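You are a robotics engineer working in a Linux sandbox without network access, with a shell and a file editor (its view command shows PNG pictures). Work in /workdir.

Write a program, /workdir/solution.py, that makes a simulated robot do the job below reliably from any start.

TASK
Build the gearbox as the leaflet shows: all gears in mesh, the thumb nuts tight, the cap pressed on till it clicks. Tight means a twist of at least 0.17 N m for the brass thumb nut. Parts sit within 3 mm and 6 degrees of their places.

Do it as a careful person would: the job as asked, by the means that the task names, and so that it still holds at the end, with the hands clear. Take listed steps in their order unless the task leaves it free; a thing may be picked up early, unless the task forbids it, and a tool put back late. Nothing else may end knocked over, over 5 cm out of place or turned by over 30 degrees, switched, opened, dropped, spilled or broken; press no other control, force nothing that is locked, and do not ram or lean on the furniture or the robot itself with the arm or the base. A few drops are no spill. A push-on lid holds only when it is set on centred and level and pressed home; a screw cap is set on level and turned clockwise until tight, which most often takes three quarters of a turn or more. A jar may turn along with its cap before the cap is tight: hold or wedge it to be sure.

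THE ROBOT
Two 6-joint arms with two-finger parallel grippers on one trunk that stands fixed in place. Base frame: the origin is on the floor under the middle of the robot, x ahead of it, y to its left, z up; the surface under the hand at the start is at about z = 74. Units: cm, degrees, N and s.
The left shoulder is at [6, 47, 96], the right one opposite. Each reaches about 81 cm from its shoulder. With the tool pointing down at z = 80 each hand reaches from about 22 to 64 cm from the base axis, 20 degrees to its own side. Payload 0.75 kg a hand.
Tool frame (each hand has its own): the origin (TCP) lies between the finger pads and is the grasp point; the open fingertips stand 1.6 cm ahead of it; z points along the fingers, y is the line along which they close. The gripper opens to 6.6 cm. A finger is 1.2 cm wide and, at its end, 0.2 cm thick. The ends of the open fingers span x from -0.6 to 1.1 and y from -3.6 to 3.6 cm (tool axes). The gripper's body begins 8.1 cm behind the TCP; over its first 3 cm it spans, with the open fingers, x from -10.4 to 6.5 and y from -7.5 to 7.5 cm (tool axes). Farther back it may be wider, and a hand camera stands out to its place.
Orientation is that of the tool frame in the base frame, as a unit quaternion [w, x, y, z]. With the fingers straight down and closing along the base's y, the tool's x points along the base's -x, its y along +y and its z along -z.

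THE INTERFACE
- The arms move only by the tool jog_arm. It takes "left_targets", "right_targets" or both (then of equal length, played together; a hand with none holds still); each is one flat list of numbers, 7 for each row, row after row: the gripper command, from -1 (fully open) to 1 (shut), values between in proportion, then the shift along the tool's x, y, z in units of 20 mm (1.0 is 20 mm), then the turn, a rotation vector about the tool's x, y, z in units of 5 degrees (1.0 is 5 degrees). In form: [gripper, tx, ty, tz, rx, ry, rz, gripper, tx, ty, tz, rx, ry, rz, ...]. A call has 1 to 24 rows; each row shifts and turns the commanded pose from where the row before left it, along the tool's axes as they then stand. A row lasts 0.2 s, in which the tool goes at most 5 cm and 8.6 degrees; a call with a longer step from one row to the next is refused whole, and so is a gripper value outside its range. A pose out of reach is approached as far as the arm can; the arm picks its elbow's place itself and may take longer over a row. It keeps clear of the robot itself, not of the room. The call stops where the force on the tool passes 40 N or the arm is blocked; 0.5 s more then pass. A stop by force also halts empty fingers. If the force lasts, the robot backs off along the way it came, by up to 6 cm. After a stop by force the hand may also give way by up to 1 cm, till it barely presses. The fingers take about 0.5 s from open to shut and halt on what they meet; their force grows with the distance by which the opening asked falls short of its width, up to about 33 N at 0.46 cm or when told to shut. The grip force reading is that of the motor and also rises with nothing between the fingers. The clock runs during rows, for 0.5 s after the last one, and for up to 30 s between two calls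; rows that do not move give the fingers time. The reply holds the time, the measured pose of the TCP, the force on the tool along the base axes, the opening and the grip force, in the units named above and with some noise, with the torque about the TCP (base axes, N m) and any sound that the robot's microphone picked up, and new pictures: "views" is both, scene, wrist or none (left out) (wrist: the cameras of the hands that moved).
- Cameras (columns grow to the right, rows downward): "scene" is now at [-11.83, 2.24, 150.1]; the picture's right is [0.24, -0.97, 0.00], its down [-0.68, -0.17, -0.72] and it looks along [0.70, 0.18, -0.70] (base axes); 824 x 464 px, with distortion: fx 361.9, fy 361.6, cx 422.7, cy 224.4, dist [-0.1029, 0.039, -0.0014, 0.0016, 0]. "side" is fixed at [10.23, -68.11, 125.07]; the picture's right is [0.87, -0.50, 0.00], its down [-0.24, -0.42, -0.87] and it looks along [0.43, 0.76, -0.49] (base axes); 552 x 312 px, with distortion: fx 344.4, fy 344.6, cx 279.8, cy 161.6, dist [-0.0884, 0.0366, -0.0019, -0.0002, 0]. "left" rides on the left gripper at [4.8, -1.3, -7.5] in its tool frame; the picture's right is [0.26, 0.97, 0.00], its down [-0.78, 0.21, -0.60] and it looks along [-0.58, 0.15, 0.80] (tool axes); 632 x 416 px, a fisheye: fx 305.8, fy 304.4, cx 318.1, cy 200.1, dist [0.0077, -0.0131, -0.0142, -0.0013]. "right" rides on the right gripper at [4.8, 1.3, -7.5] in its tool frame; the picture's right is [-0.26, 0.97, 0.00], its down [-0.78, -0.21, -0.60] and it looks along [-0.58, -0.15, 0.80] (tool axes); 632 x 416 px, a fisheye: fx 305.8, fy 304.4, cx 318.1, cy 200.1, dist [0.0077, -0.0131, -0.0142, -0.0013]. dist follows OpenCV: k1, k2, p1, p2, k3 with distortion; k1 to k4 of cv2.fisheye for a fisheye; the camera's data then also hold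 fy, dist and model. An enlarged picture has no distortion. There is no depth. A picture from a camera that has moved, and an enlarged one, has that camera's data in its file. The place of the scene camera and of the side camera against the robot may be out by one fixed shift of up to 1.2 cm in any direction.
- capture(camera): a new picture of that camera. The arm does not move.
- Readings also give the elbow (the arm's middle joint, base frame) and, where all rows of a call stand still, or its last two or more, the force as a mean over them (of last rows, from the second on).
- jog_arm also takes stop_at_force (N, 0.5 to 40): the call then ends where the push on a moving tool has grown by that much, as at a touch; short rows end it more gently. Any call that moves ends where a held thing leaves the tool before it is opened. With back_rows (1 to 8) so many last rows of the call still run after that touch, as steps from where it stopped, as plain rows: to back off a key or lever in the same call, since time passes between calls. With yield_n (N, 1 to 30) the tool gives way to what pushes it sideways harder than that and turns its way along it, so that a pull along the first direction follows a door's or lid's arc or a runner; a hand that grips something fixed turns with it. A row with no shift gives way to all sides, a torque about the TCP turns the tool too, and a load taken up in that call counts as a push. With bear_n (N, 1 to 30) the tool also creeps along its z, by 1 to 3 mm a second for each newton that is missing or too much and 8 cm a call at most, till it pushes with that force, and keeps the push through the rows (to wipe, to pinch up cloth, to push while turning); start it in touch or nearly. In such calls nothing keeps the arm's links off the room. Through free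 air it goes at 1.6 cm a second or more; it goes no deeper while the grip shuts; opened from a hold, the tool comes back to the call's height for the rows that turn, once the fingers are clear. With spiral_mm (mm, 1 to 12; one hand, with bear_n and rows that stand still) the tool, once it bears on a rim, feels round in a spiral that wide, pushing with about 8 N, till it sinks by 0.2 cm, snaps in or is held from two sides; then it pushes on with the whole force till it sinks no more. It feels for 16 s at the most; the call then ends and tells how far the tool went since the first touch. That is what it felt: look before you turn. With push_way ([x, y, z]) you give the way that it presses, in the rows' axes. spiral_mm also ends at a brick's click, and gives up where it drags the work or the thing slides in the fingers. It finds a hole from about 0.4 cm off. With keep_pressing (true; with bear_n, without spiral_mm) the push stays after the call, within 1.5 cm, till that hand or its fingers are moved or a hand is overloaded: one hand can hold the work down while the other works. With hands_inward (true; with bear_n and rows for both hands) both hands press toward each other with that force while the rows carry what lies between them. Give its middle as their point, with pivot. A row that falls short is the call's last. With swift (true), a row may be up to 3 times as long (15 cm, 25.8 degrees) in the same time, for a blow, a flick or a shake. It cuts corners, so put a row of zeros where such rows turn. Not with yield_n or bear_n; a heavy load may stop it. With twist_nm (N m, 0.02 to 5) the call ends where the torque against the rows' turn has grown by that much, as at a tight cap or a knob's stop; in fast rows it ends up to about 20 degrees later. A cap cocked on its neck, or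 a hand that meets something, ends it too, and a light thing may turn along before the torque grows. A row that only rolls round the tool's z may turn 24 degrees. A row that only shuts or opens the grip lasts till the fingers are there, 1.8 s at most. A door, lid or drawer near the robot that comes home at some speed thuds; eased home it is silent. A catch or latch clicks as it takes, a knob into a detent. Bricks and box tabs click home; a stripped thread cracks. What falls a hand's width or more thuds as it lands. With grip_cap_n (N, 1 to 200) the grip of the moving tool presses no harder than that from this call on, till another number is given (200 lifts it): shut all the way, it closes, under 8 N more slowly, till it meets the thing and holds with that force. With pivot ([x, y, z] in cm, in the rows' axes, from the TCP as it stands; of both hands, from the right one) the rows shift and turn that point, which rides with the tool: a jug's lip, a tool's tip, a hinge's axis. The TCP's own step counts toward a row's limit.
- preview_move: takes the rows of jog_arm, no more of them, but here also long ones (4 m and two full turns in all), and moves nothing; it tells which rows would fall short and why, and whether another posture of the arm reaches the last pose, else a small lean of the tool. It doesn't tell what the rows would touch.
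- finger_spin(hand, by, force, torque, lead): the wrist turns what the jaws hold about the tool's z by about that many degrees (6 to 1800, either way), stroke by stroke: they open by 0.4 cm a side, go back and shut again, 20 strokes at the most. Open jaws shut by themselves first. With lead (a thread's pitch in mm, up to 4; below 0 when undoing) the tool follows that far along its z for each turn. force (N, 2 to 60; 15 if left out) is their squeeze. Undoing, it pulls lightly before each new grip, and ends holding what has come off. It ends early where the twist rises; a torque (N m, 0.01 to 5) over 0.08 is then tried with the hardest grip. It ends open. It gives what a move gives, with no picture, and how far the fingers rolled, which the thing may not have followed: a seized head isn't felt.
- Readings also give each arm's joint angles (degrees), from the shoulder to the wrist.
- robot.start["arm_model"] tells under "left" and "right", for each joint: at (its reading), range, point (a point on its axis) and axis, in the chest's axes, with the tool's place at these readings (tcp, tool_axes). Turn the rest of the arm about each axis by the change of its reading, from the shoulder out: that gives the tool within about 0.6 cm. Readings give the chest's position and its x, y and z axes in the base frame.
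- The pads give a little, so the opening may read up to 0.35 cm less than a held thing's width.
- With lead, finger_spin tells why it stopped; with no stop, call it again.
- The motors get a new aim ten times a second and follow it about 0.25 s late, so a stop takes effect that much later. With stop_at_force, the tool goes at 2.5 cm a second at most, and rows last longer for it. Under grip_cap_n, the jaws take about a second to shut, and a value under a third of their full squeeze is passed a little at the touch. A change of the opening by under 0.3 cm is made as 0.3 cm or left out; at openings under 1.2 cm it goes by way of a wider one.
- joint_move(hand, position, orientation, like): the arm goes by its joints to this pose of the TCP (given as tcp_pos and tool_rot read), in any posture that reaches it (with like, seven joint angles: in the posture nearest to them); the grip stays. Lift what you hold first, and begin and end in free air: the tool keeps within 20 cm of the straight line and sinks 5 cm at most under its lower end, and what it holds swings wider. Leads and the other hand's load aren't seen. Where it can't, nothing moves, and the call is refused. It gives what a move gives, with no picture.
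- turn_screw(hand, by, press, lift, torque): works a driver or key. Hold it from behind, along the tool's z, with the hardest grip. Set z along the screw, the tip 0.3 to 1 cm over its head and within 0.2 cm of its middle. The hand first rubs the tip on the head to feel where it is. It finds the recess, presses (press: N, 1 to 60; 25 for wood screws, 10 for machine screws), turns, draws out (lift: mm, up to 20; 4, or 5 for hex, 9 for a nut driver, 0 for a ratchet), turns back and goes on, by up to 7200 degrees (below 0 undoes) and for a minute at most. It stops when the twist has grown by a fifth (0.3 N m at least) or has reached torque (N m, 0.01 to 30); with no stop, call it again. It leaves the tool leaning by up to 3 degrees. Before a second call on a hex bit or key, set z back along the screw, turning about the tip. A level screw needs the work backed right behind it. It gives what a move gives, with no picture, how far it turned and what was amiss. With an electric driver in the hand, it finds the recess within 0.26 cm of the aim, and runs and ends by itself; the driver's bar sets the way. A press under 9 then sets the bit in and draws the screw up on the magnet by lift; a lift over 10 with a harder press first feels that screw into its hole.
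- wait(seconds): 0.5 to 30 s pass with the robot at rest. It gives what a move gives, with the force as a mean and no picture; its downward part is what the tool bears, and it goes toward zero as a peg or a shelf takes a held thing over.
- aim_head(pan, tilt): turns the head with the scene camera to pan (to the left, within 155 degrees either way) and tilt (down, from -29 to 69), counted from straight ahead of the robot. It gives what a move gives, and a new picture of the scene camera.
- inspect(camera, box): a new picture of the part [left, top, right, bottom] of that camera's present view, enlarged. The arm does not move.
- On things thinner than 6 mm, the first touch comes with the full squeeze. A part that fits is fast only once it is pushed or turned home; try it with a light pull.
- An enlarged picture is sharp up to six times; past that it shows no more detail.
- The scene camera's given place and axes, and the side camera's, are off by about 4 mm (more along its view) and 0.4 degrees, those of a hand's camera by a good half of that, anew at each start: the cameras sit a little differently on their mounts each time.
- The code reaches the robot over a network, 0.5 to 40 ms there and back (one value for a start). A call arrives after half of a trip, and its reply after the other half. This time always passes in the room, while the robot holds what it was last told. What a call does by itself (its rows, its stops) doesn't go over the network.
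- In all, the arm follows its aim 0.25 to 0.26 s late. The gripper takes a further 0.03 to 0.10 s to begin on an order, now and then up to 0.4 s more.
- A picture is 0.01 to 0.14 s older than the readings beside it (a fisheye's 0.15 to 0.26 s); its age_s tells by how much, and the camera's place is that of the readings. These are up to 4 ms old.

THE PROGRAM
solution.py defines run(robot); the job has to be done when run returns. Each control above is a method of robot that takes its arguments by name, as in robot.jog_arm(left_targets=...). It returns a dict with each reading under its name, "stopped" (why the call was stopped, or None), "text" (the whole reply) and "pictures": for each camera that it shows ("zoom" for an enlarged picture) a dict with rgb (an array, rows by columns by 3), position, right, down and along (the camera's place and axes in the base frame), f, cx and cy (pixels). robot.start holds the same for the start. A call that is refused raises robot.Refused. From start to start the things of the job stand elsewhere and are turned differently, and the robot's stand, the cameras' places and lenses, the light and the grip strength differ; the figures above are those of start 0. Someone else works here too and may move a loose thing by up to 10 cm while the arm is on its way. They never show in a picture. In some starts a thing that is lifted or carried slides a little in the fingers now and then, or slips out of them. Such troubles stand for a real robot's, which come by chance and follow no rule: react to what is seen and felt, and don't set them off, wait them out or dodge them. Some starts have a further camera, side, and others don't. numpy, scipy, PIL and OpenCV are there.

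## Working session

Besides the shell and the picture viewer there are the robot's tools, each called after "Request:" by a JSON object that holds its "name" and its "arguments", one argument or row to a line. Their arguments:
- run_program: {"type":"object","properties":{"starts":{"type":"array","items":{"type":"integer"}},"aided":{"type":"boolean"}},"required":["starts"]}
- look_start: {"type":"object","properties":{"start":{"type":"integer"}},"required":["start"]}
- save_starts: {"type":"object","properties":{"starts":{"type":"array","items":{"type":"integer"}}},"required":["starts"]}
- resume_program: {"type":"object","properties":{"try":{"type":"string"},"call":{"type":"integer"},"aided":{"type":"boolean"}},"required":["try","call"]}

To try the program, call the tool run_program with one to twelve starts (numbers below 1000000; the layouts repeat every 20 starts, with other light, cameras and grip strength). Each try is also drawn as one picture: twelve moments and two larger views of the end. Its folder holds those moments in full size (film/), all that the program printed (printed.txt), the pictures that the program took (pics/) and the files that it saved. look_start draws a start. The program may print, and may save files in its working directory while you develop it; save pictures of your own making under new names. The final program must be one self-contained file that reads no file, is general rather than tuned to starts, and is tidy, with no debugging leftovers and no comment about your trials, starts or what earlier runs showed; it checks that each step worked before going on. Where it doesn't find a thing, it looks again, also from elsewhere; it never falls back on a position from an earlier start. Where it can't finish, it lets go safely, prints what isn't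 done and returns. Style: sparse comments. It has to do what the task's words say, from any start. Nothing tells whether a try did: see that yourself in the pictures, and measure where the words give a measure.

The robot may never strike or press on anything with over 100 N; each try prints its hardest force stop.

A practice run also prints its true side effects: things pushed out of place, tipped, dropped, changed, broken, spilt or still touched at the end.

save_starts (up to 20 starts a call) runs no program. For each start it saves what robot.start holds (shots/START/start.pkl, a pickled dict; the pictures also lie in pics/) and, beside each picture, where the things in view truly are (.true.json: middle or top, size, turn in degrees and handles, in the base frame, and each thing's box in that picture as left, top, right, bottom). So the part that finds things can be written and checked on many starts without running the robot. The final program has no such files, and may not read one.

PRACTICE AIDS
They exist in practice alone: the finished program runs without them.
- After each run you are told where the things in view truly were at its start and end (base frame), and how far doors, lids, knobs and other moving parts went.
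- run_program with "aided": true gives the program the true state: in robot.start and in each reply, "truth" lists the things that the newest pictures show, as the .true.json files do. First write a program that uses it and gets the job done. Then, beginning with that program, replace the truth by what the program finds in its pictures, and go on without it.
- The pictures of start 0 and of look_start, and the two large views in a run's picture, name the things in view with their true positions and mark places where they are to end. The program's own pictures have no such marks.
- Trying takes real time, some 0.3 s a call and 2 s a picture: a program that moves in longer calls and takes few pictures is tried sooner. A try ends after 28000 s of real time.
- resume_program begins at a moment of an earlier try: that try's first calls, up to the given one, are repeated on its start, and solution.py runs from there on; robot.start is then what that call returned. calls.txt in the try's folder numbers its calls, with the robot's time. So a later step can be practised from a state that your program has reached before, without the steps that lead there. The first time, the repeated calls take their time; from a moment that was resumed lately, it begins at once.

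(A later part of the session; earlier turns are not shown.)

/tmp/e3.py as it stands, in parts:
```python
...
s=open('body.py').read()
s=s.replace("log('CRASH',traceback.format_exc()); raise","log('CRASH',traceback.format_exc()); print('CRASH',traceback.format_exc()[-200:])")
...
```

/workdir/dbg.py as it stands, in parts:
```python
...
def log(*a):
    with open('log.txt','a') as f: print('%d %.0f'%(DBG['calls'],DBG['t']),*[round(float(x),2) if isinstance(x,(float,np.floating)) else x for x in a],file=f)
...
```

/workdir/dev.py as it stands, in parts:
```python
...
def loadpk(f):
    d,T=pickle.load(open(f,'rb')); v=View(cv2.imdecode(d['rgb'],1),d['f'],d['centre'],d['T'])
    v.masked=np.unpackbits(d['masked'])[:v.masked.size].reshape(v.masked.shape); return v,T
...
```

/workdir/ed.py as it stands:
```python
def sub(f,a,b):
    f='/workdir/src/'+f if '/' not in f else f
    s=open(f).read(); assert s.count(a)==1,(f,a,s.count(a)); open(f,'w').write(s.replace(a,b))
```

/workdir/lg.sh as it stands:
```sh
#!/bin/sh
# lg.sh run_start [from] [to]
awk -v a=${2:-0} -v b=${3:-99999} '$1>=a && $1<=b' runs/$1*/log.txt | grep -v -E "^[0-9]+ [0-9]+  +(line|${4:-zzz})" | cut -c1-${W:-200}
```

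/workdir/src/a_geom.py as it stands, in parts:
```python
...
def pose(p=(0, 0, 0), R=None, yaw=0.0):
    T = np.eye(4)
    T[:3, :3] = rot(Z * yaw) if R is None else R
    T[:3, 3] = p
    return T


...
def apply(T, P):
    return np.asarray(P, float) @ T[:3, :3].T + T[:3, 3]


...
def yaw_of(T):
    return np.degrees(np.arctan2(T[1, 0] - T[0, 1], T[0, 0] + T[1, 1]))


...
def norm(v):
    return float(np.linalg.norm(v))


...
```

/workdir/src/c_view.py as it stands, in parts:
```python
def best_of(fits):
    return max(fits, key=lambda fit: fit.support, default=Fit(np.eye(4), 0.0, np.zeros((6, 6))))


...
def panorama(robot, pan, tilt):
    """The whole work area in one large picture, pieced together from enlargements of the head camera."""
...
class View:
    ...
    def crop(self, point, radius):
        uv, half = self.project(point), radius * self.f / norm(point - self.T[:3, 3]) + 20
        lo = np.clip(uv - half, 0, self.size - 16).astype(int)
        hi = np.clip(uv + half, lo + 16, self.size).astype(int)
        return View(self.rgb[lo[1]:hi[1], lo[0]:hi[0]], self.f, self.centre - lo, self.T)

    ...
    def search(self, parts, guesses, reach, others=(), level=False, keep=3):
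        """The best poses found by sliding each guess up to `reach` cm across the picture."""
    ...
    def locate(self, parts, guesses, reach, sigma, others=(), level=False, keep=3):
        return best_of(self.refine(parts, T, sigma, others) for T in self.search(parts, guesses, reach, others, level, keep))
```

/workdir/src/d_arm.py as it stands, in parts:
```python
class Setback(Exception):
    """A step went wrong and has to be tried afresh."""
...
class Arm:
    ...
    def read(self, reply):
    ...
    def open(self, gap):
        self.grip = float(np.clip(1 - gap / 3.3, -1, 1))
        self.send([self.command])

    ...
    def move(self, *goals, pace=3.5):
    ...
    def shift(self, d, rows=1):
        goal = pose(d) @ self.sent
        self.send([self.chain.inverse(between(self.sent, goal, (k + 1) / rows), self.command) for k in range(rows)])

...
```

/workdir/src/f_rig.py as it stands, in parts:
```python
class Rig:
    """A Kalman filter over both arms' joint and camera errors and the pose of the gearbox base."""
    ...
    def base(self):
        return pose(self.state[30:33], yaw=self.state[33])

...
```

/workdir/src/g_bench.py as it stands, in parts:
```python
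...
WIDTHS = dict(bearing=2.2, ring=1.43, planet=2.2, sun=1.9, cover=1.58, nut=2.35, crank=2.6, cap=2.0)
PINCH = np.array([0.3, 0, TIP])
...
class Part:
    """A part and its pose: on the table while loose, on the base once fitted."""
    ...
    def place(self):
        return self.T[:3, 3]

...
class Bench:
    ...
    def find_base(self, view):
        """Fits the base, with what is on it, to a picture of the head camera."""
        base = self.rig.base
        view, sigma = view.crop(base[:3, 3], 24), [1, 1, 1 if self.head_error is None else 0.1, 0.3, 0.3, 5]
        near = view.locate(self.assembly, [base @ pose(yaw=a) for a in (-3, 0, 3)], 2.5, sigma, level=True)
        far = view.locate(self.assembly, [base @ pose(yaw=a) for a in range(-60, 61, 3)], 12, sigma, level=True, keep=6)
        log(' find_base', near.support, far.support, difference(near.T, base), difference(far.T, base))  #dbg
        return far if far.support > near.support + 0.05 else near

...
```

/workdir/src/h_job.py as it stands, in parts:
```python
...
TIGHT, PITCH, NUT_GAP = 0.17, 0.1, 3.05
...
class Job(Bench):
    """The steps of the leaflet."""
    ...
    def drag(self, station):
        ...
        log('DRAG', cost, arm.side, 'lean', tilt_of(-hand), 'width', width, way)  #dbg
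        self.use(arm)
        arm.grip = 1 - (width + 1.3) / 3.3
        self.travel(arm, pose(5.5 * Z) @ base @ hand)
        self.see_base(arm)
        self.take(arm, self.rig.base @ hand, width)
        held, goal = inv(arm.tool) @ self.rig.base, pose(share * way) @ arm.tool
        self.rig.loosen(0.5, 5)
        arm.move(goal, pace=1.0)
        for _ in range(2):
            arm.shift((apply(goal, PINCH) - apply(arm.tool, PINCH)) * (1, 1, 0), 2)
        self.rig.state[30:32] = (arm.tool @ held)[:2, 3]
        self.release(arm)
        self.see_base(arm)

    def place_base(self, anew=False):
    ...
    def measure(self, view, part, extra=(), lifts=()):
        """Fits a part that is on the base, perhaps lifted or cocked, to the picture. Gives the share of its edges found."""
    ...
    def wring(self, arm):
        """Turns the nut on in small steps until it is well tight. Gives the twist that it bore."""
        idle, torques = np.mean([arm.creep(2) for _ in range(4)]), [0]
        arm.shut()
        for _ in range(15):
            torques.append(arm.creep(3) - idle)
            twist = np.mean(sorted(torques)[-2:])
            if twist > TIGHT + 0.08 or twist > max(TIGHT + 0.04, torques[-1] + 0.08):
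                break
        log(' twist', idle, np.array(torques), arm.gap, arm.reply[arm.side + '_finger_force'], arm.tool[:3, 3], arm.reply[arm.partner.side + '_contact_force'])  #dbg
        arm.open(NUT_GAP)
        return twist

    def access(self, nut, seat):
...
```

```bash
cd /workdir && cat > st9.py <<'E'
import sys,re,glob,numpy as np
for run in sys.argv[1:]:
  for d in sorted(glob.glob('runs/%s_start*'%run)):
    L=open(d+'/log.txt').read().split('\n'); P={}
    for l in L:
        m=re.match(r'(\d+) (\d+) +END (.*?) \[(.*?)\] (\S+) tilt (\S+) \[(.*?)\]',l)
        if m: P.setdefault(m.group(3),[]).append((np.array(eval(m.group(4))),float(m.group(5)),int(m.group(6))))
    if 'shaft cap' not in P or P['shaft cap'][0][0][2]<82: continue
    ax=np.mean([p[0][:2] for p in P['brass thumb nut']],0)
    cap=P['shaft cap'][0]; k=P['hand crank'][0]; o=cap[0][:2]-ax
    b=min(P['skate bearing'],key=lambda p:np.linalg.norm(p[0][:2]-ax))
    tb=[l for l in L if 'TRUE hand crank' in l][-1].split('tilt')[1][:3]
    tc=[l for l in L if 'TRUE shaft cap' in l][0].split('tilt')[1][:3]
    print(d[-3:],'off %.2f dir-crank %4.0f | tilt sun %d bearing %d crank %d | crank before cap %s cap before press %s'%(np.linalg.norm(o),(np.degrees(np.arctan2(o[1],o[0]))-k[1]+180)%360-180,P['sun gear'][0][2],b[2],k[2],tb,tc), 'z',b[0][2])
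E
python3 st9.py 040 042 043 | cut -c1-230; tail -30 runs/043_start180/calls.txt | cut -c1-200; ls runs/043_start180/cp_*
```

```text
139 off 0.24 dir-crank   20 | tilt sun 2 bearing 1 crank 4 | crank before cap  7  cap before press  2  z 75.7
1033 1270.8 s jog_arm
1034 1271.5 s jog_arm
1035 1271.6 s inspect
1036 1274.6 s jog_arm
1037 1276.0 s jog_arm
1038 1276.9 s jog_arm
1039 1277.6 s jog_arm
1040 1278.3 s jog_arm
1041 1279.0 s jog_arm
1042 1279.7 s jog_arm
1043 1280.5 s jog_arm
1044 1281.2 s jog_arm
1045 1281.9 s jog_arm
1046 1282.6 s jog_arm
1047 1283.3 s jog_arm
1048 1284.3 s jog_arm
1049 1285.2 s jog_arm
1050 1286.3 s jog_arm
1051 1287.2 s jog_arm
1052 1288.1 s jog_arm
1053 1289.0 s jog_arm
1054 1289.9 s jog_arm
1055 1291.2 s jog_arm
1056 1292.0 s jog_arm
1057 1292.0 s inspect
1058 1294.9 s joint_move
1059 1296.1 s jog_arm
1060 1300.1 s jog_arm
1061 1300.8 s joint_move
1062 1301.9 s aim_head
runs/043_start180/cp_0156_base.pkl
runs/043_start180/cp_0216_bearing.pkl
runs/043_start180/cp_0282_bearing.pkl
runs/043_start180/cp_0357_bearing.pkl
runs/043_start180/cp_0406_bearing.pkl
runs/043_start180/cp_0439_ring.pkl
runs/043_start180/cp_0469_planet.pkl
runs/043_start180/cp_0507_planet.pkl
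runs/043_start180/cp_0539_planet.pkl
runs/043_start180/cp_0568_sun.pkl
runs/043_start180/cp_0608_cover.pkl
runs/043_start180/cp_0729_nut.pkl
runs/043_start180/cp_0845_nut.pkl
runs/043_start180/cp_0956_nut.pkl
runs/043_start180/cp_0997_crank.pkl
runs/043_start180/cp_1057_cap.pklTraceback (most recent call last):
  File "/workdir/st9.py", line 12, in <module>
    tb=[l for l in L if 'TRUE hand crank' in l][-1].split('tilt')[1][:3]
       ~~~~~~~~~~~~~~~~~~~~~~~~~~~~~~~~~~~~~~~~^^^^
IndexError: list index out of range
```

```bash
cd /workdir && sed -i "s/tb=\[l for l in L if 'TRUE hand crank' in l\]\[-1\]/tb=(['tilt ? ']+[l for l in L if 'TRUE hand crank' in l])[-1]/; s/tc=\[l for l in L if 'TRUE shaft cap' in l\]\[0\]/tc=([l for l in L if 'TRUE shaft cap' in l]+['tilt ? '])[0]/" st9.py && python3 st9.py 040 042 043 | cut -c1-230; grep -n -A60 "PICK crank" runs/043_start180/log.txt | grep -v "line " | cut -c1-170
```

```text
139 off 0.24 dir-crank   20 | tilt sun 2 bearing 1 crank 4 | crank before cap  7  cap before press  2  z 75.7
140 off 0.05 dir-crank -108 | tilt sun 0 bearing 0 crank 2 | crank before cap  ?  cap before press  1  z 75.6
141 off 0.19 dir-crank  -20 | tilt sun 2 bearing 1 crank 3 | crank before cap  5  cap before press  1  z 75.7
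143 off 0.19 dir-crank  -11 | tilt sun 2 bearing 1 crank 3 | crank before cap  5  cap before press  1  z 75.7
144 off 0.11 dir-crank -151 | tilt sun 0 bearing 0 crank 1 | crank before cap  6  cap before press  1  z 75.6
153 off 0.19 dir-crank    1 | tilt sun 1 bearing 0 crank 3 | crank before cap  5  cap before press  1  z 75.6
156 off 0.05 dir-crank -178 | tilt sun 0 bearing 0 crank 2 | crank before cap  5  cap before press  1  z 75.6
157 off 0.07 dir-crank  168 | tilt sun 0 bearing 0 crank 1 | crank before cap  6  cap before press  1  z 75.6
162 off 0.03 dir-crank   18 | tilt sun 0 bearing 0 crank 2 | crank before cap  6  cap before press  0  z 75.6
165 off 0.29 dir-crank   14 | tilt sun 3 bearing 1 crank 4 | crank before cap  7  cap before press  2  z 75.7
166 off 0.22 dir-crank   -7 | tilt sun 2 bearing 1 crank 3 | crank before cap  6  cap before press  1  z 75.7
167 off 0.07 dir-crank   -2 | tilt sun 0 bearing 0 crank 1 | crank before cap  6  cap before press  0  z 75.6
169 off 0.20 dir-crank  -26 | tilt sun 2 bearing 0 crank 3 | crank before cap  7  cap before press  2  z 75.6
170 off 0.18 dir-crank  -48 | tilt sun 2 bearing 1 crank 3 | crank before cap  5  cap before press  1  z 75.7
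171 off 0.12 dir-crank   99 | tilt sun 0 bearing 0 crank 2 | crank before cap  6  cap before press  2  z 75.6
174 off 0.27 dir-crank   20 | tilt sun 2 bearing 0 crank 4 | crank before cap  7  cap before press  3  z 75.6
175 off 0.28 dir-crank   27 | tilt sun 2 bearing 2 crank 4 | crank before cap  7  cap before press  2  z 75.7
180 off 0.33 dir-crank   -3 | tilt sun 3 bearing 1 crank 4 | crank before cap  8  cap before press  3  z 75.7
183 off 0.03 dir-crank  135 | tilt sun 0 bearing 0 crank 2 | crank before cap  5  cap before press  0  z 75.6
188 off 0.21 dir-crank  173 | tilt sun 2 bearing 2 crank 1 | crank before cap  5  cap before press  2  z 75.7
189 off 0.07 dir-crank -126 | tilt sun 0 bearing 0 crank 1 | crank before cap  7  cap before press  0  z 75.6
192 off 0.33 dir-crank    6 | tilt sun 3 bearing 0 crank 4 | crank before cap  8  cap before press  3  z 75.6
193 off 0.18 dir-crank    6 | tilt sun 1 bearing 1 crank 3 | crank before cap  6  cap before press  1  z 75.7
196 off 0.22 dir-crank   21 | tilt sun 2 bearing 0 crank 3 | crank before cap  7  cap before press  2  z 75.6
197 off 0.11 dir-crank   25 | tilt sun 0 bearing 0 crank 2 | crank before cap  6  cap before press  1  z 75.6
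198 off 0.14 dir-crank   30 | tilt sun 1 bearing 1 crank 3 | crank before cap  7  cap before press  2  z 75.7
199 off 0.33 dir-crank    7 | tilt sun 3 bearing 3 crank 5 | crank before cap  6  cap before press  3  z 75.7
705:961 1192 PICK crank [33.14 16.92 74.4 ] cost 0.69 left lean 14.0 stretch 36.03 53.98
706-961 1192  travel right [ 20. -40. 105.] level 88.4
707-962 1197  travel left [33.05 16.96 80.77] level 80.8
708-965 1201  spot crank 0.7 [0.13 0.02 0.   0.04 0.05 0.4 ]
715-974 1208  dip [-3.02 -2.   -0.11]
716-975 1209  gap 2.42 [-2.12 -1.41 -0.05]
717-976 1210  travel left [39.4  -0.65 86.45] level 87.2
718-979 1214  hand crank 0.65 2.42 [-0.03 -0.03  0.01  0.63 -0.27  1.92]
719-981 1215  base 0.61 [-0.01 -0.02 -0.66]
726-989 1222  dip [-1.98  0.06 -0.41]
727-990 1223    lower 0.0 [-0.56 -0.16  6.52] [-8.1, 11.6, 2.1]
728-991 1224    lower 0.0 [ 0.73 -1.51  2.9 ] [-2.6, 5.3, 2.1]
729-992 1225    lower 0.0 [ 1.1  -1.77  0.61] [7.7, -8.0, 11.1]
730-997 1229  base 0.55 [0.02 0.02 0.42]
731-997 1229  measure crank 0.55 [ 0.1  -0.08  0.16  2.05  9.01  1.48]
732-997 1229   TRUE hand crank [39.2, 1.5, 82.2] 93.0 tilt 8 [80.1, 84.3]
733-997 1229  place crank [-0.09 -0.04  6.86] 9.24
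734-997 1229  travel left [39.4 -0.8 88.6] level 86.7
735-1000 1235  base 0.62 [-0.06 -0.01 -0.07]
736-1002 1238  shaft 0.45 [ 0.25 -0.04 -0.   -0.01  0.8   0.99]
737-1002 1238 plan cap 3.01
738-1002 1238 PICK cap [ 47.81 -26.54  74.4 ] cost 3.01 right lean 14.0 stretch 41.58 53.15
739-1002 1238  travel left [ 20.  40. 105.] level 88.0
740-1003 1242  travel right [ 47.72 -26.59  80.87] level 80.9
741-1006 1247  spot cap 0.73 [ 0.01  0.14 -0.25 -0.07 -0.04 -0.  ]
747-1013 1252  dip [-0.63  4.38  1.33]
748-1014 1253  gap 1.87 [-0.37  4.52  0.97]
749-1015 1254  travel right [39.66 -0.53 87.38] level 78.2
750-1018 1258  hand cap 0.77 1.87 [-0.1  -0.02  0.06 -0.84 -0.58 -1.14]
751-1020 1259  base 0.53 [0.05 0.06 0.37]
758-1029 1267  dip [-2.02 -0.06 -3.43]
759-1030 1268    lower 0.0 [-1.45 -0.57 -0.75] [-9.4, -10.8, 1.0]
760-1035 1272  base 0.55 [ 0.06 -0.02 -0.03]
761-1035 1272  measure cap 0.72 [ 0.01  0.08  0.16 -0.85  1.62  0.  ]
762-1035 1272   TRUE shaft cap [39.4, -0.8, 82.6] -107.0 tilt 3 [81.8, 83.4]
763-1035 1272  place cap [-0.28 -0.    7.86] 1.83
764-1036 1275  travel right [39.73 -0.11 87.78] level 87.8
```

```bash
cd /workdir && cat > st10.py <<'E'
import sys,re,glob,numpy as np
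for run in sys.argv[1:]:
  for d in sorted(glob.glob('runs/%s_start*'%run)):
    L=open(d+'/log.txt').read().split('\n'); P={}
    E=[l for l in L if 'END sun' in l]; C=[l for l in L if 'END shaft cap' in l]
    if not C or '82.4' not in C[0]: continue
    k=[i for i,l in enumerate(L) if 'TRUE sun' in l]
    seq=[l.split('tilt')[1] if 'TRUE' in l else 'P' for l in L[k[0]:k[-1]+1] if 'TRUE sun' in l or 'pressed' in l]
    j=[i for i,l in enumerate(L) if 'TRUE shaft cap' in l]
    pr=[re.search(r'lower (\S+)',l).group(1) for l in L[j[0]:j[-1]] if ' lower ' in l]
    fz=[l.split(',')[-1][:-1] for l in L[j[0]:j[-1]] if ' lower ' in l]
    print(d[-3:],seq,'END',E[0].split('tilt')[1],'cap push',pr[-1:],fz[-1:])
E
python3 st10.py 039 040 042 043 | cut -c1-230
```

```text
127 [' 2 [75.2, 82.6]'] END  1 [75.3, 82.6] cap push ['3.0'] [' 13.6']
128 [' 1 [75.3, 82.5]'] END  0 [75.3, 82.5] cap push ['3.0'] [' 13.3']
129 [' 0 [75.3, 82.5]'] END  2 [75.2, 82.6] cap push ['0.0'] [' 11.2']
130 [' 2 [75.2, 82.6]'] END  0 [75.3, 82.5] cap push ['9.0'] [' 17.4']
131 [' 1 [75.3, 82.5]'] END  1 [75.3, 82.5] cap push ['0.0'] [' 10.3']
132 [' 1 [75.3, 82.5]'] END  0 [75.3, 82.5] cap push ['0.0'] [' 8.6']
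134 [' 1 [75.3, 82.5]'] END  2 [75.3, 82.6] cap push ['12.0'] [' 22.1']
139 [' 2 [75.3, 82.6]'] END  2 [75.2, 82.6] cap push [] []
140 [' 1 [75.3, 82.6]'] END  0 [75.3, 82.5] cap push ['27.0'] [' 35.1']
141 [' 1 [75.2, 82.6]'] END  2 [75.2, 82.6] cap push ['6.0'] [' 15.6']
143 [' 1 [75.3, 82.5]'] END  2 [75.2, 82.6] cap push ['12.0'] [' 20.7']
144 [' 2 [75.2, 82.6]'] END  0 [75.3, 82.5] cap push ['3.0'] [' 11.0']
153 [' 0 [75.3, 82.5]'] END  1 [75.3, 82.6] cap push ['3.0'] [' 12.8']
156 [' 1 [75.4, 82.7]', 'P', ' 0 [75.3, 82.5]'] END  0 [75.3, 82.5] cap push ['3.0'] [' 12.7']
157 [' 1 [75.3, 82.5]'] END  0 [75.3, 82.5] cap push ['6.0'] [' 18.1']
162 [' 1 [75.3, 82.6]'] END  0 [75.3, 82.5] cap push ['15.0'] [' 20.1']
165 [' 1 [75.3, 82.6]'] END  3 [75.2, 82.6] cap push ['12.0'] [' 17.9']
166 [' 1 [75.3, 82.5]'] END  2 [75.2, 82.6] cap push ['3.0'] [' 7.8']
167 [' 2 [75.2, 82.6]'] END  0 [75.3, 82.5] cap push ['9.0'] [' 18.9']
169 [' 1 [75.3, 82.5]'] END  2 [75.3, 82.6] cap push ['3.0'] [' 11.2']
170 [' 2 [75.2, 82.6]'] END  2 [75.2, 82.6] cap push ['21.0'] [' 29.3']
171 [' 2 [75.2, 82.6]'] END  0 [75.3, 82.5] cap push ['3.0'] [' 10.1']
174 [' 1 [75.3, 82.6]'] END  2 [75.2, 82.6] cap push ['21.0'] [' 32.6']
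175 [' 2 [75.2, 82.6]'] END  2 [75.2, 82.6] cap push ['6.0'] [' 15.6']
180 [' 1 [75.3, 82.6]'] END  3 [75.2, 82.6] cap push ['9.0'] [' 19.6']
183 [' 2 [75.4, 82.7]', 'P', ' 1 [75.3, 82.5]'] END  0 [75.3, 82.5] cap push ['6.0'] [' 15.5']
188 [' 2 [75.2, 82.6]'] END  2 [75.2, 82.6] cap push ['3.0'] [' 11.6']
189 [' 0 [75.3, 82.5]'] END  0 [75.3, 82.5] cap push ['6.0'] [' 15.3']
192 [' 0 [75.3, 82.5]'] END  3 [75.2, 82.7] cap push ['6.0'] [' 15.1']
193 [' 1 [75.3, 82.6]'] END  1 [75.2, 82.6] cap push ['3.0'] [' 14.3']
196 [' 1 [75.3, 82.5]'] END  2 [75.2, 82.6] cap push ['6.0'] [' 16.5']
197 [' 1 [75.3, 82.5]'] END  0 [75.3, 82.5] cap push ['9.0'] [' 17.2']
198 [' 2 [75.2, 82.6]'] END  1 [75.2, 82.6] cap push ['6.0'] [' 15.6']
199 [' 3 [75.2, 82.7]'] END  3 [75.2, 82.7] cap push ['6.0'] [' 17.2']
```

```bash
cd /workdir && cat > t30.py <<'E'
exec(open('dev.py').read())
import re
def log(*a): pass
def snap(*a): pass
res={}
for d in sorted(glob.glob('runs/04[023]_start*')):
    cps=glob.glob(d+'/cp_*cap.pkl')
    if not cps: continue
    st=pickle.load(open(cps[0],'rb')); P={}
    for l in open(d+'/log.txt'):
        m=re.match(r'(\d+) (\d+) +END (.*?) \[(.*?)\] (\S+) tilt (\S+) \[(.*?)\]',l)
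        if m: P.setdefault(m.group(3),[]).append(np.array(eval(m.group(4))))
    true=P['shaft cap'][0][:2]-np.mean([p[:2] for p in P['brass thumb nut']],0)
    job=Job.__new__(Job); job.fitted=[Part(*p) for p in st['fitted']]; job.rig=Rig([],np.eye(4)); job.rig.state=st['rig'][0]
    v,T=loadpk(sorted(glob.glob(d+'/s/*_mcap.pk'))[-1]); cap=job.fitted[-1]; R=job.rig.base[:2,:2]
    out=[R@cap.place[:2]]; sup=[]
    for z in (7.65,7.72,7.8):
        cap.T=pose((0,0,z)); sup.append(job.measure(v,cap)); out.append(R@cap.place[:2])
    for k,o in enumerate(out): res.setdefault(k,[]).append(np.r_[o-true,norm(o)-norm(true)])
    print(d[-3:],true,*out,np.array(sup))
for k in res: print(k,np.mean(res[k],0),np.std(res[k],0))
E
python3 t30.py
```

```text
139 [ 0.23 -0.03] [ 0.24 -0.07] [ 0.31 -0.09] [ 0.27 -0.1 ] [ 0.24 -0.06] [0.66 0.82 0.85]
140 [0.03 0.03] [0.02 0.06] [0.03 0.1 ] [0.01 0.03] [-0.01 -0.  ] [0.8  0.84 0.81]
141 [ 0.1  -0.17] [ 0.11 -0.11] [ 0.17 -0.13] [ 0.11 -0.11] [ 0.08 -0.08] [0.81 0.83 0.79]
143 [ 0.1  -0.17] [ 0.11 -0.14] [ 0.17 -0.18] [ 0.13 -0.16] [ 0.11 -0.14] [0.77 0.79 0.78]
144 [ 0.1  -0.03] [0.1  0.02] [0.13 0.04] [0.07 0.  ] [ 0.03 -0.02] [0.82 0.85 0.83]
153 [ 0.13 -0.13] [ 0.06 -0.08] [ 0.11 -0.13] [ 0.09 -0.11] [ 0.05 -0.06] [0.74 0.78 0.74]
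156 [-0.03  0.03] [-0.02 -0.04] [-0.05  0.03] [-0.04 -0.01] [-0.02 -0.04] [0.75 0.78 0.79]
157 [0.07 0.03] [ 0.12 -0.01] [0.12 0.  ] [ 0.06 -0.02] [ 0.05 -0.03] [0.85 0.81 0.73]
162 [ 0.   -0.03] [-0.02 -0.03] [0.02 0.04] [-0.  0.] [-0.02 -0.04] [0.78 0.81 0.82]
165 [ 0.17 -0.23] [ 0.12 -0.23] [ 0.15 -0.14] [ 0.13 -0.18] [ 0.11 -0.24] [0.72 0.81 0.86]
166 [0.2 0.1] [0.19 0.12] [0.18 0.11] [0.18 0.1 ] [0.11 0.07] [0.77 0.73 0.72]
167 [-0.03 -0.07] [-0.02  0.  ] [0.01 0.02] [-0.02  0.  ] [-0.03 -0.01] [0.81 0.77 0.71]
169 [-0.03  0.2 ] [-0.14  0.2 ] [-0.04  0.07] [-0.07  0.1 ] [-0.07  0.1 ] [0.73 0.78 0.76]
170 [0.17 0.07] [0.17 0.14] [0.17 0.15] [0.17 0.14] [0.16 0.13] [0.59 0.73 0.82]
171 [0.1  0.07] [0.1  0.05] [0.13 0.07] [0.1  0.05] [0.06 0.03] [0.82 0.84 0.81]
174 [0.27 0.  ] [ 0.28 -0.02] [ 0.32 -0.01] [ 0.28 -0.02] [ 0.24 -0.02] [0.86 0.88 0.85]
175 [0.2 0.2] [0.14 0.19] [0.24 0.17] [0.18 0.2 ] [0.14 0.2 ] [0.66 0.73 0.72]
180 [0.   0.33] [0.03 0.28] [0.02 0.28] [-0.    0.26] [-0.01  0.24] [0.76 0.73 0.65]
183 [-0.    0.03] [ 0.02 -0.04] [ 0.06 -0.1 ] [ 0.02 -0.04] [-0.   -0.01] [0.75 0.77 0.79]
188 [ 0.17 -0.13] [ 0.13 -0.14] [ 0.14 -0.22] [ 0.13 -0.18] [ 0.14 -0.15] [0.78 0.84 0.82]
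189 [ 0.07 -0.03] [ 0.02 -0.07] [ 0.04 -0.14] [ 0.02 -0.07] [ 0.01 -0.04] [0.76 0.81 0.8 ]
192 [-0.2   0.27] [-0.12  0.12] [-0.09  0.11] [-0.15  0.16] [-0.15  0.19] [0.75 0.74 0.78]
193 [ 0.07 -0.17] [ 0.05 -0.09] [ 0.1  -0.15] [ 0.06 -0.1 ] [ 0.05 -0.07] [0.76 0.8  0.82]
196 [ 0.1 -0.2] [ 0.03 -0.16] [ 0.08 -0.11] [ 0.04 -0.15] [ 0.02 -0.17] [0.83 0.83 0.8 ]
197 [-0.03 -0.1 ] [-0.01 -0.02] [ 0.01 -0.01] [-0.01 -0.02] [-0.03 -0.04] [0.73 0.71 0.69]
198 [ 0.13 -0.03] [ 0.14 -0.07] [ 0.17 -0.12] [ 0.16 -0.09] [ 0.11 -0.05] [0.77 0.75 0.71]
199 [ 0.23 -0.23] [ 0.15 -0.27] [ 0.19 -0.29] [ 0.16 -0.27] [ 0.11 -0.25] [0.78 0.81 0.78]
0 [-0.01  0.   -0.02] [0.04 0.05 0.05]
1 [ 0.02 -0.01  0.  ] [0.04 0.07 0.07]
2 [-0.01 -0.01 -0.03] [0.03 0.06 0.04]
3 [-0.03 -0.01 -0.04] [0.04 0.05 0.04]
```

```bash
cd /workdir && cp -r src bak/src_043b 2>/dev/null
python3 - <<'E'
from ed import sub
sub('g_bench.py','''        base = self.rig.base
        view, sigma = view.crop(base[:3, 3], 24), [1, 1, 1 if self.head_error is None else 0.1, 0.3, 0.3, 5]
        near = view.locate(self.assembly, [base @ pose(yaw=a) for a in (-3, 0, 3)], 2.5, sigma, level=True)
        far = view.locate(self.assembly, [base @ pose(yaw=a) for a in range(-60, 61, 3)], 12, sigma, level=True, keep=6)
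''','''        base, sigma = self.rig.base, [1, 1, 1 if self.head_error is None else 0.1, 0.3, 0.3, 5]

        def around(T, turn, reach):
            guesses = [T @ pose(yaw=a) for a in range(-turn, turn + 1, 3)]
            return view.crop(T[:3, 3], 12 + reach).locate(self.assembly, guesses, reach, sigma, level=True, keep=6)

        near, far = around(base, 3, 2.5), around(base, 60, 12)
        if max(near.support, far.support) < 0.45:
            far = best_of(around(pose((x, y, 0)) @ base, 90, 8) for x in (-13, 0, 13) for y in (-26, -13, 0, 13, 26))
        if far.support > near.support + 0.05:
            far = best_of([far, around(far.T, 180, 2.5)])
''')
sub('h_job.py','''        arm.move(goal, pace=1.0)
        for _ in range(2):
            arm.shift((apply(goal, PINCH) - apply(arm.tool, PINCH)) * (1, 1, 0), 2)
        self.rig.state[30:32] = (arm.tool @ held)[:2, 3]
''','''        try:
            arm.move(goal, pace=1.0)
            for _ in range(2):
                arm.shift((apply(goal, PINCH) - apply(arm.tool, PINCH)) * (1, 1, 0), 2)
        finally:
            self.rig.state[30:32] = (arm.tool @ held)[:2, 3]
''')
sub('h_job.py','''        arm.open(NUT_GAP)
        return twist
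''','''        gripped = abs(arm.gap - WIDTHS['nut']) < 0.35
        arm.open(NUT_GAP)
        if not gripped:
            raise Setback('the fingers lost the nut')
        return twist
''')
E
grep -h " twist " runs/04[23]*/log.txt | sed 's/.*\] \([0-9.]*\) \([0-9.]*\) \[.*/\1/' | sort | uniq -c; cat t27.py; grep -n "END gearbox" runs/043_start181/log.txt; sed -n 1,12p runs/043_start181/log.txt | cut -c1-250; sed -n 95,108p runs/043_start181/calls.txt; ls runs/043_start181/pics | sed -n 100,135p | tr '\n' ' '
```

```text
      1 0.0
      1 2.13
      1 2.14
      1 2.16
      6 2.21
     12 2.22
     10 2.23
     11 2.24
      2 2.25
      6 2.26
      6 2.27
      3 2.29
      1 2.3
import sys,os,time,glob
os.chdir('/tmp')
sys.path.insert(0,'/workdir')
import solution as S, numpy as np
class R:
    Refused=Exception
job=S.restore(S.Job,R(),'/workdir/runs/042_start169/cp_0106_base.pkl')
old=job.strip; v=job.chart.view; job.head_error=np.eye(4)
job.strip=np.zeros((0,3)); job.top=None
t=time.time(); job.survey(v); print(time.time()-t,[(p.kind,p.place.round(1).tolist()) for p in job.loose], job.strip.shape, old.shape, np.abs(job.strip.mean(0)-old.mean(0)), len(job.clutter))
S.COUNTS['bearing']=0; job.strip=np.zeros((0,3)); job.survey(v); print(len(job.loose),job.strip.shape,len(job.clutter))
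154:274 356   END gearbox base [39.9, -2.2, 76.9] -101.0 tilt 0 [74.0, 79.8]
24 28 calibrated left 4 0.83 [ 0.16 -0.27  0.01  0.52 -2.96 -0.1  -0.03  0.11  0.14 -0.28  0.18 -0.1  -0.32  0.1  -0.  ] [ 52.96  -6.6   74.34 -83.62]
24 28  travel left [ 20.  40. 105.] level 89.3
40 50 calibrated right 4 0.79 [-0.3   0.14 -0.67  0.46 -0.29 -3.38  0.33  0.02 -0.49  0.12 -0.06  0.24 -0.04 -0.    0.01] [ 53.09  -6.51  74.3  -83.48]
40 50  travel right [ 20. -40. 105.] level 89.0
48 55  find_base 0.78 0.78 [-1.44  0.53 -0.03  0.01  0.05  0.26] [-1.44  0.53 -0.04  0.01  0.04  0.26]
48 55  find_base 0.78 0.78 [-0.    0.    0.    0.01  0.03  0.  ] [-0.   -0.    0.    0.01  0.03  0.  ]
48 55 survey [('ring', [52.4, 16.6]), ('cover', [54.0, -29.9]), ('sun', [38.4, 18.5]), ('crank', [39.5, 5.9]), ('planet', [38.1, -7.3]), ('planet', [30.8, -6.4]), ('planet', [32.3, 1.3]), ('bearing', [35.6, -16.6]), ('bearing', [35.1, -21.9]), ('bear
48 55 station [(np.float64(16.4), [35.0, -2.0]), (np.float64(16.8), [36.0, -2.0]), (np.float64(17.2), [37.0, -2.0])]
48 55 RELAY crank [42.33 12.52] 1.55
48 55 PICK crank [39.47  5.95 74.3 ] cost 0.09 left lean 0.0 stretch 53.47 50.66
48 55  travel left [39.48  5.65 80.55] level 80.6
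51 66  spot crank 0.7 [ 0.02 -0.09  0.05  0.02 -0.01 -0.44]
95 118.4 s jog_arm
96 118.4 s inspect
97 119.5 s jog_arm
98 120.2 s jog_arm
99 120.9 s jog_arm
100 121.6 s jog_arm
101 122.3 s jog_arm
102 123.0 s jog_arm
103 123.8 s jog_arm
104 124.9 s jog_arm
105 125.8 s jog_arm
106 129.1 s jog_arm
107 129.8 s jog_arm
108 129.9 s inspect
198_zoom.png 199_zoom.json 199_zoom.png 203_zoom.json 203_zoom.png 209_scene.json 209_scene.png 210_zoom.json 210_zoom.png 211_zoom.json 211_zoom.png 212_zoom.json 212_zoom.png 213_zoom.json 213_zoom.png 214_zoom.json 214_zoom.png 215_zoom.json 215_zoom.png 218_zoom.json 218_zoom.png 225_scene.json 225_scene.png 226_zoom.json 226_zoom.png 227_zoom.json 227_zoom.png 228_zoom.json 228_zoom.png 229_zoom.json 229_zoom.png 230_zoom.json 230_zoom.png 231_zoom.json 231_zoom.png 234_zoom.json 
```

```bash
cd /workdir && cat > t31.py <<'E'
exec(open('dev.py').read())
def log(*a): print(*a)
def snap(*a): pass
def pic(f):
    p=json.load(open(f+'.json')); p['rgb']=cv2.imread(f+'.png')[:,:,::-1].copy(); return p
class R:
    def __init__(s,d,n): s.d,s.n=d,n
    def aim_head(s,**k): return dict(pictures=dict(scene=pic('%s/pics/%03d_scene'%(s.d,s.n))))
    def inspect(s,**k): s.n+=1; return dict(pictures=dict(zoom=pic('%s/pics/%03d_zoom'%(s.d,s.n))))
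if __name__=='__main__':
    v=panorama(R('runs/043_start181',209),0,55)
    job=Job.__new__(Job); job.fitted=[]; job.head_error=pose((-1.44,.53,0)); v.T=job.head_error@v.T
    for b in [pose((53.09,-6.51,74.3),yaw=-83.5),pose((30,20,74.3),yaw=-20),pose((45,-4,74.3),yaw=-83.5)]:
        job.rig=Rig([],b); t=time.time(); f=job.find_base(v); print(f.support,f.T[:3,3],yaw_of(f.T),time.time()-t)
E
python3 t31.py
```

```text
 find_base 0.10028664814625371 0.7923272087041047 [ 2.07  2.12  0.   -0.    0.    0.81] [-15.79   3.84   0.01   0.02   0.08 -17.19]
0.7923272087041047 [37.3  -2.67 74.31] -100.69470730572526 20.120285987854004
 find_base 0.11437776967230326 0.7924039002994177 [ 2.98 -0.22  0.    0.01  0.   -3.25] [  7.3  -22.67   0.01  -0.02   0.09 -80.69]
0.7924039002994177 [37.3  -2.67 74.31] -100.69450414290507 21.996594429016113
 find_base 0.17020819819333205 0.7922592036207496 [-2.09 -2.27  0.   -0.   -0.01 -1.26] [ -7.69   1.33   0.01   0.03   0.08 -17.19]
0.7922592036207496 [37.31 -2.67 74.31] -100.69395814308521 3.3901071548461914
```

```bash
cd /workdir && grep -h " find_base" runs/04[023]*/log.txt | awk '{print int($1/200)*200, $4}' | python3 -c "
import sys,collections,numpy as np
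D=collections.defaultdict(list)
for l in sys.stdin: a,b=l.split(); D[int(a)].append(float(b))
for k in sorted(D): print(k,len(D[k]),np.percentile(D[k],[0,10,25,50,90]).round(2))"; grep -h "SETBACK" runs/0{39,40,42,43}*/log.txt | sed 's/.*SETBACK //' | cut -c1-90 | sed 's/row [0-9]* ([a-z]* hand)//' | sort | uniq -c | sort -rn | head -40
```

```text
0 171 [0.1  0.73 0.75 0.77 0.79]
200 27 [0.07 0.1  0.11 0.74 0.81]
400 39 [0.08 0.08 0.08 0.09 0.64]
600 15 [0.57 0.63 0.66 0.67 0.78]
800 56 [0.36 0.54 0.6  0.62 0.68]
1000 25 [0.42 0.52 0.55 0.57 0.62]
1200 11 [0.51 0.51 0.52 0.52 0.55]
     23 the planet is not on its seat
     15 the base is not where it was
     14 no bearing is to be seen
     12 the nut is not tight
     10 the nut is not where it was
      9 the fingers do not get down
      8 the bearing is not on its seat
      7 there is no place for the ring
      7 there is no place for the cover
      6 the fingers missed
      6 stopped in : the held thing left the tool; the commanded pose is now the 
      6 no sun is to be seen
      4 the sun has turned in the fingers
      4 the planet is not where it was
      4 stopped in : the held thing left the tool; the commanded pose is now the
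      3 the fingers lost the nut
      3 the arm fell short
      2 the nut is not on its seat
      2 the crank is not where it was
      2 the bearing does not go in
      2 stopped in : the held thing left the tool; the commanded pose is now th
      1 the ring is not where it was
      1 the ring does not go in
      1 the planet has turned in the fingers
      1 the nut has slipped
      1 the cover is not where it was
      1 the cap is not where it was
      1 stopped in : the force on the tool passed its limit at 90 N (the readings
      1 stopped in : the force on the tool passed its limit at 40 N (the readings
```

```bash
cd /workdir && for f in runs/0{38,39,40,42,43}*/log.txt; do awk -v f=$f '/PICK|DRAG|STEADY/{last=$3" "$4} / hand /{h=1} /PICK/{h=0} /SETBACK.*(left the tool|has slipped|turned in the fingers)/{print substr(f,6,12),$1,last,"aimed:"h,substr($0,index($0,"SETBACK")+8,70); w=1; next} w&&/survey/{w=0} /TEXT.*thud/{print "     thud",substr(f,6,12),$1}' $f; done
```

```text
038_start120 106 DRAG 1.01 aimed:1 stopped in row 15 (left hand): the held thing left the tool; the comma
038_start123 89 PICK crank aimed:0 stopped in row 1 (left hand): the held thing left the tool; the comman
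038_start123 166 DRAG 1.07 aimed:1 stopped in row 10 (left hand): the held thing left the tool; the comma
038_start123 850 PICK nut aimed:1 the nut has slipped
038_start123 856 PICK nut aimed:1 the nut has slipped
038_start123 862 PICK nut aimed:1 the nut has slipped
038_start123 868 PICK nut aimed:1 the nut has slipped
038_start123 874 PICK nut aimed:1 the nut has slipped
038_start124 116 DRAG 1.63 aimed:1 stopped in row 7 (right hand): the held thing left the tool; the comma
038_start124 143 DRAG 1.03 aimed:1 stopped in row 12 (right hand): the held thing left the tool; the comm
038_start124 567 PICK sun aimed:1 the sun has slipped
038_start124 573 PICK sun aimed:1 the sun has slipped
038_start124 579 PICK sun aimed:1 the sun has slipped
038_start124 585 PICK sun aimed:1 the sun has slipped
038_start124 591 PICK sun aimed:1 the sun has slipped
038_start124 597 PICK sun aimed:1 the sun has slipped
039_start128 195 DRAG 0.37 aimed:1 stopped in row 4 (left hand): the held thing left the tool; the comman
039_start132 989 STEADY 8.67 aimed:1 stopped in row 1 (left hand): the held thing left the tool; the comman
039_start133 560 PICK planet aimed:0 stopped in row 6 (left hand): the held thing left the tool; the comman
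040_start139 712 PICK sun aimed:1 the sun has turned in the fingers
040_start142 62 PICK crank aimed:0 stopped in row 7 (left hand): the held thing left the tool; the comman
040_start142 638 PICK planet aimed:1 the planet has turned in the fingers
040_start145 1120 STEADY 5.44 aimed:1 stopped in row 1 (right hand): the held thing left the tool; the comma
040_start158 672 PICK sun aimed:1 the sun has turned in the fingers
040_start158 758 PICK sun aimed:1 the sun has turned in the fingers
042_start167 620 PICK nut aimed:1 the nut has slipped
042_start174 199 DRAG 0.69 aimed:1 stopped in row 9 (left hand): the held thing left the tool; the comman
042_start174 1043 STEADY 9.89 aimed:1 stopped in row 1 (right hand): the held thing left the tool; the comma
042_start175 184 DRAG 0.91 aimed:1 stopped in row 17 (right hand): the held thing left the tool; the comm
     thud 042_start178 376
043_start181 162 DRAG 0.94 aimed:1 stopped in row 17 (right hand): the held thing left the tool; the comm
043_start184 843 PICK nut aimed:0 stopped in row 7 (right hand): the held thing left the tool; the comma
043_start188 769 PICK sun aimed:1 the sun has turned in the fingers
043_start193 913 STEADY 5.47 aimed:1 stopped in row 8 (right hand): the held thing left the tool; the comma
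043_start199 966 STEADY 6.98 aimed:1 stopped in row 1 (left hand): the held thing left the tool; the comman
```

```bash
cd /workdir && for x in "038_start123 nut 845 860" "038_start124 sun 560 575" "039_start133 planet 552 600" "040_start142 crank 52 80" "042_start167 nut 612 650" "040_start155 nut 0 0" "040_start158 sun 660 790"; do set -- $x; echo "== $1"; ./lg.sh $1 $3 $4 "lower|travel|dip|find_base|line" | cut -c1-200 | head -24; grep "END.*$2\|END gearbox" runs/$1/log.txt | cut -c1-120; done
```

```text
== 038_start123
846 943  gap 2.3 [-1.17 -0.1  -2.02]
850 947  hand nut 0.2 2.28 [-0.33 -0.02 -0.21  0.59  2.26 -0.33]
850 947 SETBACK the nut has slipped
856 954  hand nut 0.17 2.28 [-0.3  -0.03 -0.16  0.14  5.79 -0.09]
856 954 SETBACK the nut has slipped
881 978   END gearbox base [38.7, 1.2, 76.9] -83.0 tilt 0 [74.0, 79.8]
881 978   END brass thumb nut [34.7, -0.7, 79.5] 20.0 tilt 0 [78.7, 80.3]
881 978   END brass thumb nut [39.8, -12.3, 77.1] -164.0 tilt 53 [75.3, 78.8]
881 978   END brass thumb nut [36.6, -28.4, 74.8] -178.0 tilt 0 [74.0, 75.6]
== 038_start124
563 579  gap 1.77 [0.4  0.19 0.58]
567 583  hand sun 0.33 1.75 [ 0.01 -0.03  0.05 -0.22  0.41 -0.24]
567 583 SETBACK the sun has slipped
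573 589  hand sun 0.34 1.75 [-0.01 -0.02  0.04 -0.45  0.05 -0.63]
573 589 SETBACK the sun has slipped
604 618   END gearbox base [40.5, 1.9, 76.9] -106.0 tilt 0 [74.0, 79.8]
604 618   END sun gear [33.4, 15.8, 79.6] -95.0 tilt 0 [76.0, 83.2]
== 039_start133
558 556  gap 2.05 [0.44 0.94 0.8 ]
560 560   STOPPED jog_arm stopped in row 6 (left hand): the held thing left the tool; the commanded pose is now the measured one
560 560 SETBACK stopped in row 6 (left hand): the held thing left the tool; the commanded pose is now the measured one
573 568 survey [('cover', [55.2, -10.3]), ('sun', [42.4, 29.4]), ('crank', [33.2, 16.3]), ('planet', [55.1, 37.8]), ('planet', [33.8, 28.9]), ('cap', [40.1, 18.3]), ('nut', [42.2, -13.0]), ('nut', [37
573 568 plan planet 1.08
573 568 PICK planet [33.85 28.93 74.11] cost 1.08 left lean 14.0 stretch 30.18 54.6
576 578  spot planet 0.68 [ 0.02 -0.32 -0.02  0.    0.06 -0.14]
583 584  gap 2.05 [ 1.42 -0.33  1.14]
587 588  hand planet 0.55 2.05 [ 0.02  0.02  0.16 -1.74 -0.07 -0.11]
589 589  base 0.63 [-0.01  0.02 -0.3 ]
589 589  measure ring 0.81 [-0.05  0.04 -0.03  0.39  0.02  0.26]
740 791   END gearbox base [39.5, 1.1, 76.9] -78.0 tilt 0 [74.0, 79.8]
740 791   END planet gear [43.3, -0.3, 77.0] -155.0 tilt 21 [75.0, 79.1]
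740 791   END planet gear [54.9, 37.2, 75.1] -22.0 tilt 0 [74.0, 76.3]
740 791   END planet gear [37.4, 2.4, 76.5] 75.0 tilt 0 [75.3, 77.6]
== 040_start142
60 73  gap 2.43 [-0.42 -0.68 -0.54]
62 76   STOPPED jog_arm stopped in row 7 (left hand): the held thing left the tool; the commanded pose is now the measured one
62 76 SETBACK stopped in row 7 (left hand): the held thing left the tool; the commanded pose is now the measured one
75 86 survey [('ring', [52.3, 23.4]), ('cover', [49.0, -17.5]), ('sun', [39.0, 20.7]), ('crank', [31.1, 3.9]), ('planet', [37.2, 5.6]), ('planet', [35.4, 28.1]), ('planet', [31.5, 13.4]), ('bearing', 
75 86 station [(np.float64(16.0), [41.0, 0.0]), (np.float64(16.6), [40.0, 0.0]), (np.float64(17.6), [39.0, 1.0])]
75 86 RELAY planet [30. 22.] 1.15
75 86 PICK planet [37.16  5.56 74.2 ] cost 0.0 left lean 0.0 stretch 52.19 35.03
78 95  spot planet 0.6 [ 0.04 -0.03  0.07  0.    0.02 -0.13]
1425 1655   END gearbox base [40.8, 2.0, 76.9] -89.0 tilt 0 [74.0, 79.8]
1425 1655   END hand crank [31.6, 1.3, 75.7] -89.0 tilt 0 [74.0, 77.3]
== 042_start167
616 636  gap 2.28 [1.03 0.57 1.47]
620 640  hand nut 0.3 2.28 [ 0.4   0.14  0.21 -1.4   2.95  0.05]
620 640 SETBACK the nut has slipped
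626 648  hand nut 0.43 2.28 [0.2  0.02 0.56 0.4  1.06 0.89]
645 664 survey [('crank', [32.5, -23.0]), ('cap', [38.1, -18.9]), ('nut', [57.7, -40.9]), ('nut', [44.4, -14.5]), ('nut', [61.1, -33.0])]
645 664 plan nut 0.09
645 664 PICK nut [ 44.4  -14.53  74.09] cost 0.09 right lean 0.0 stretch 50.83 53.27
648 674  spot nut 0.63 [-0.07 -0.12  0.1  -0.01 -0.    0.  ]
1148 1493   END gearbox base [36.7, -0.4, 76.9] -97.0 tilt 0 [74.0, 79.8]
1148 1493   END brass thumb nut [39.1, 1.6, 79.5] 120.0 tilt 0 [78.7, 80.3]
1148 1493   END brass thumb nut [38.1, -5.6, 79.5] -59.0 tilt 0 [78.7, 80.3]
1148 1493   END brass thumb nut [32.4, -1.2, 79.5] -65.0 tilt 0 [78.7, 80.3]
== 040_start155
1175 1428   END gearbox base [35.0, -0.5, 76.9] -89.0 tilt 0 [74.0, 79.8]
1175 1428   END brass thumb nut [37.1, -5.5, 79.5] 45.0 tilt 0 [78.7, 80.3]
1175 1428   END brass thumb nut [30.8, -1.9, 79.5] 26.0 tilt 0 [78.7, 80.3]
1175 1428   END brass thumb nut [39.8, 1.6, 77.2] 152.0 tilt 180 [76.4, 78.0]
== 040_start158
662 673    jiggle 4 [1.14 1.14 5.35]
663 674    jiggle -8 [-0.15 -0.21  5.03]
664 674    jiggle 12 [0.67 0.06 3.99]
665 675    jiggle -16 [-1.64 -2.79  3.65]
666 676    jiggle 8 [-1.22 -3.75  3.35]
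666 676  NOT IN
670 678  hand sun 0.6 1.75 [ -0.95  -0.04  -0.49   0.57 -16.    -1.59]
672 680  base 0.59 [ 0.04  0.   -0.11]
672 680  measure planet 0.79 [ 0.   -0.02 -0.01  0.09 -0.22 -0.71]
672 680  measure planet 0.66 [ 0.01  0.01 -0.   -0.15 -0.    2.13]
672 680  measure planet 0.72 [-0.01 -0.01  0.    0.19 -0.46 -1.13]
672 680 SETBACK the sun has turned in the fingers
678 688  hand sun 0.63 1.75 [-0.   -0.   -0.01  0.04 -0.02  0.01]
697 704 survey [('cover', [53.0, -20.1]), ('sun', [27.9, 8.9]), ('crank', [43.2, 15.1]), ('cap', [35.0, 14.0]), ('nut', [39.7, -18.7]), ('nut', [49.3, -9.7]), ('nut', [37.5, -24.1])]
697 704 plan sun 0.3
697 704 PICK sun [27.93  8.92 74.19] cost 0.3 left lean 14.0 stretch 38.74 51.89
700 714  spot sun 0.72 [ 0.14 -0.09  0.01 -0.13 -0.04  0.02]
710 722  gap 1.75 [ 1.13 -0.07 -0.67]
714 726  hand sun 0.66 1.75 [-0.   -0.04  0.    0.56 -0.22 -0.24]
716 727  base 0.67 [-0.02  0.   -0.01]
716 727  measure planet 0.72 [ 0.    0.   -0.01  0.03 -0.06 -0.01]
716 727  measure planet 0.7 [ 0.01  0.01 -0.   -0.05 -0.04  0.04]
716 727  measure planet 0.69 [-0.    0.01 -0.   -0.25  0.05 -0.16]
728 737    jiggle 4 [ 0.32 -1.7   5.1 ]
950 937   END gearbox base [40.0, 2.2, 76.9] 0.0 tilt 0 [74.0, 79.8]
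950 937   END sun gear [46.2, 16.4, 75.9] -120.0 tilt 93 [73.2, 78.6]
```

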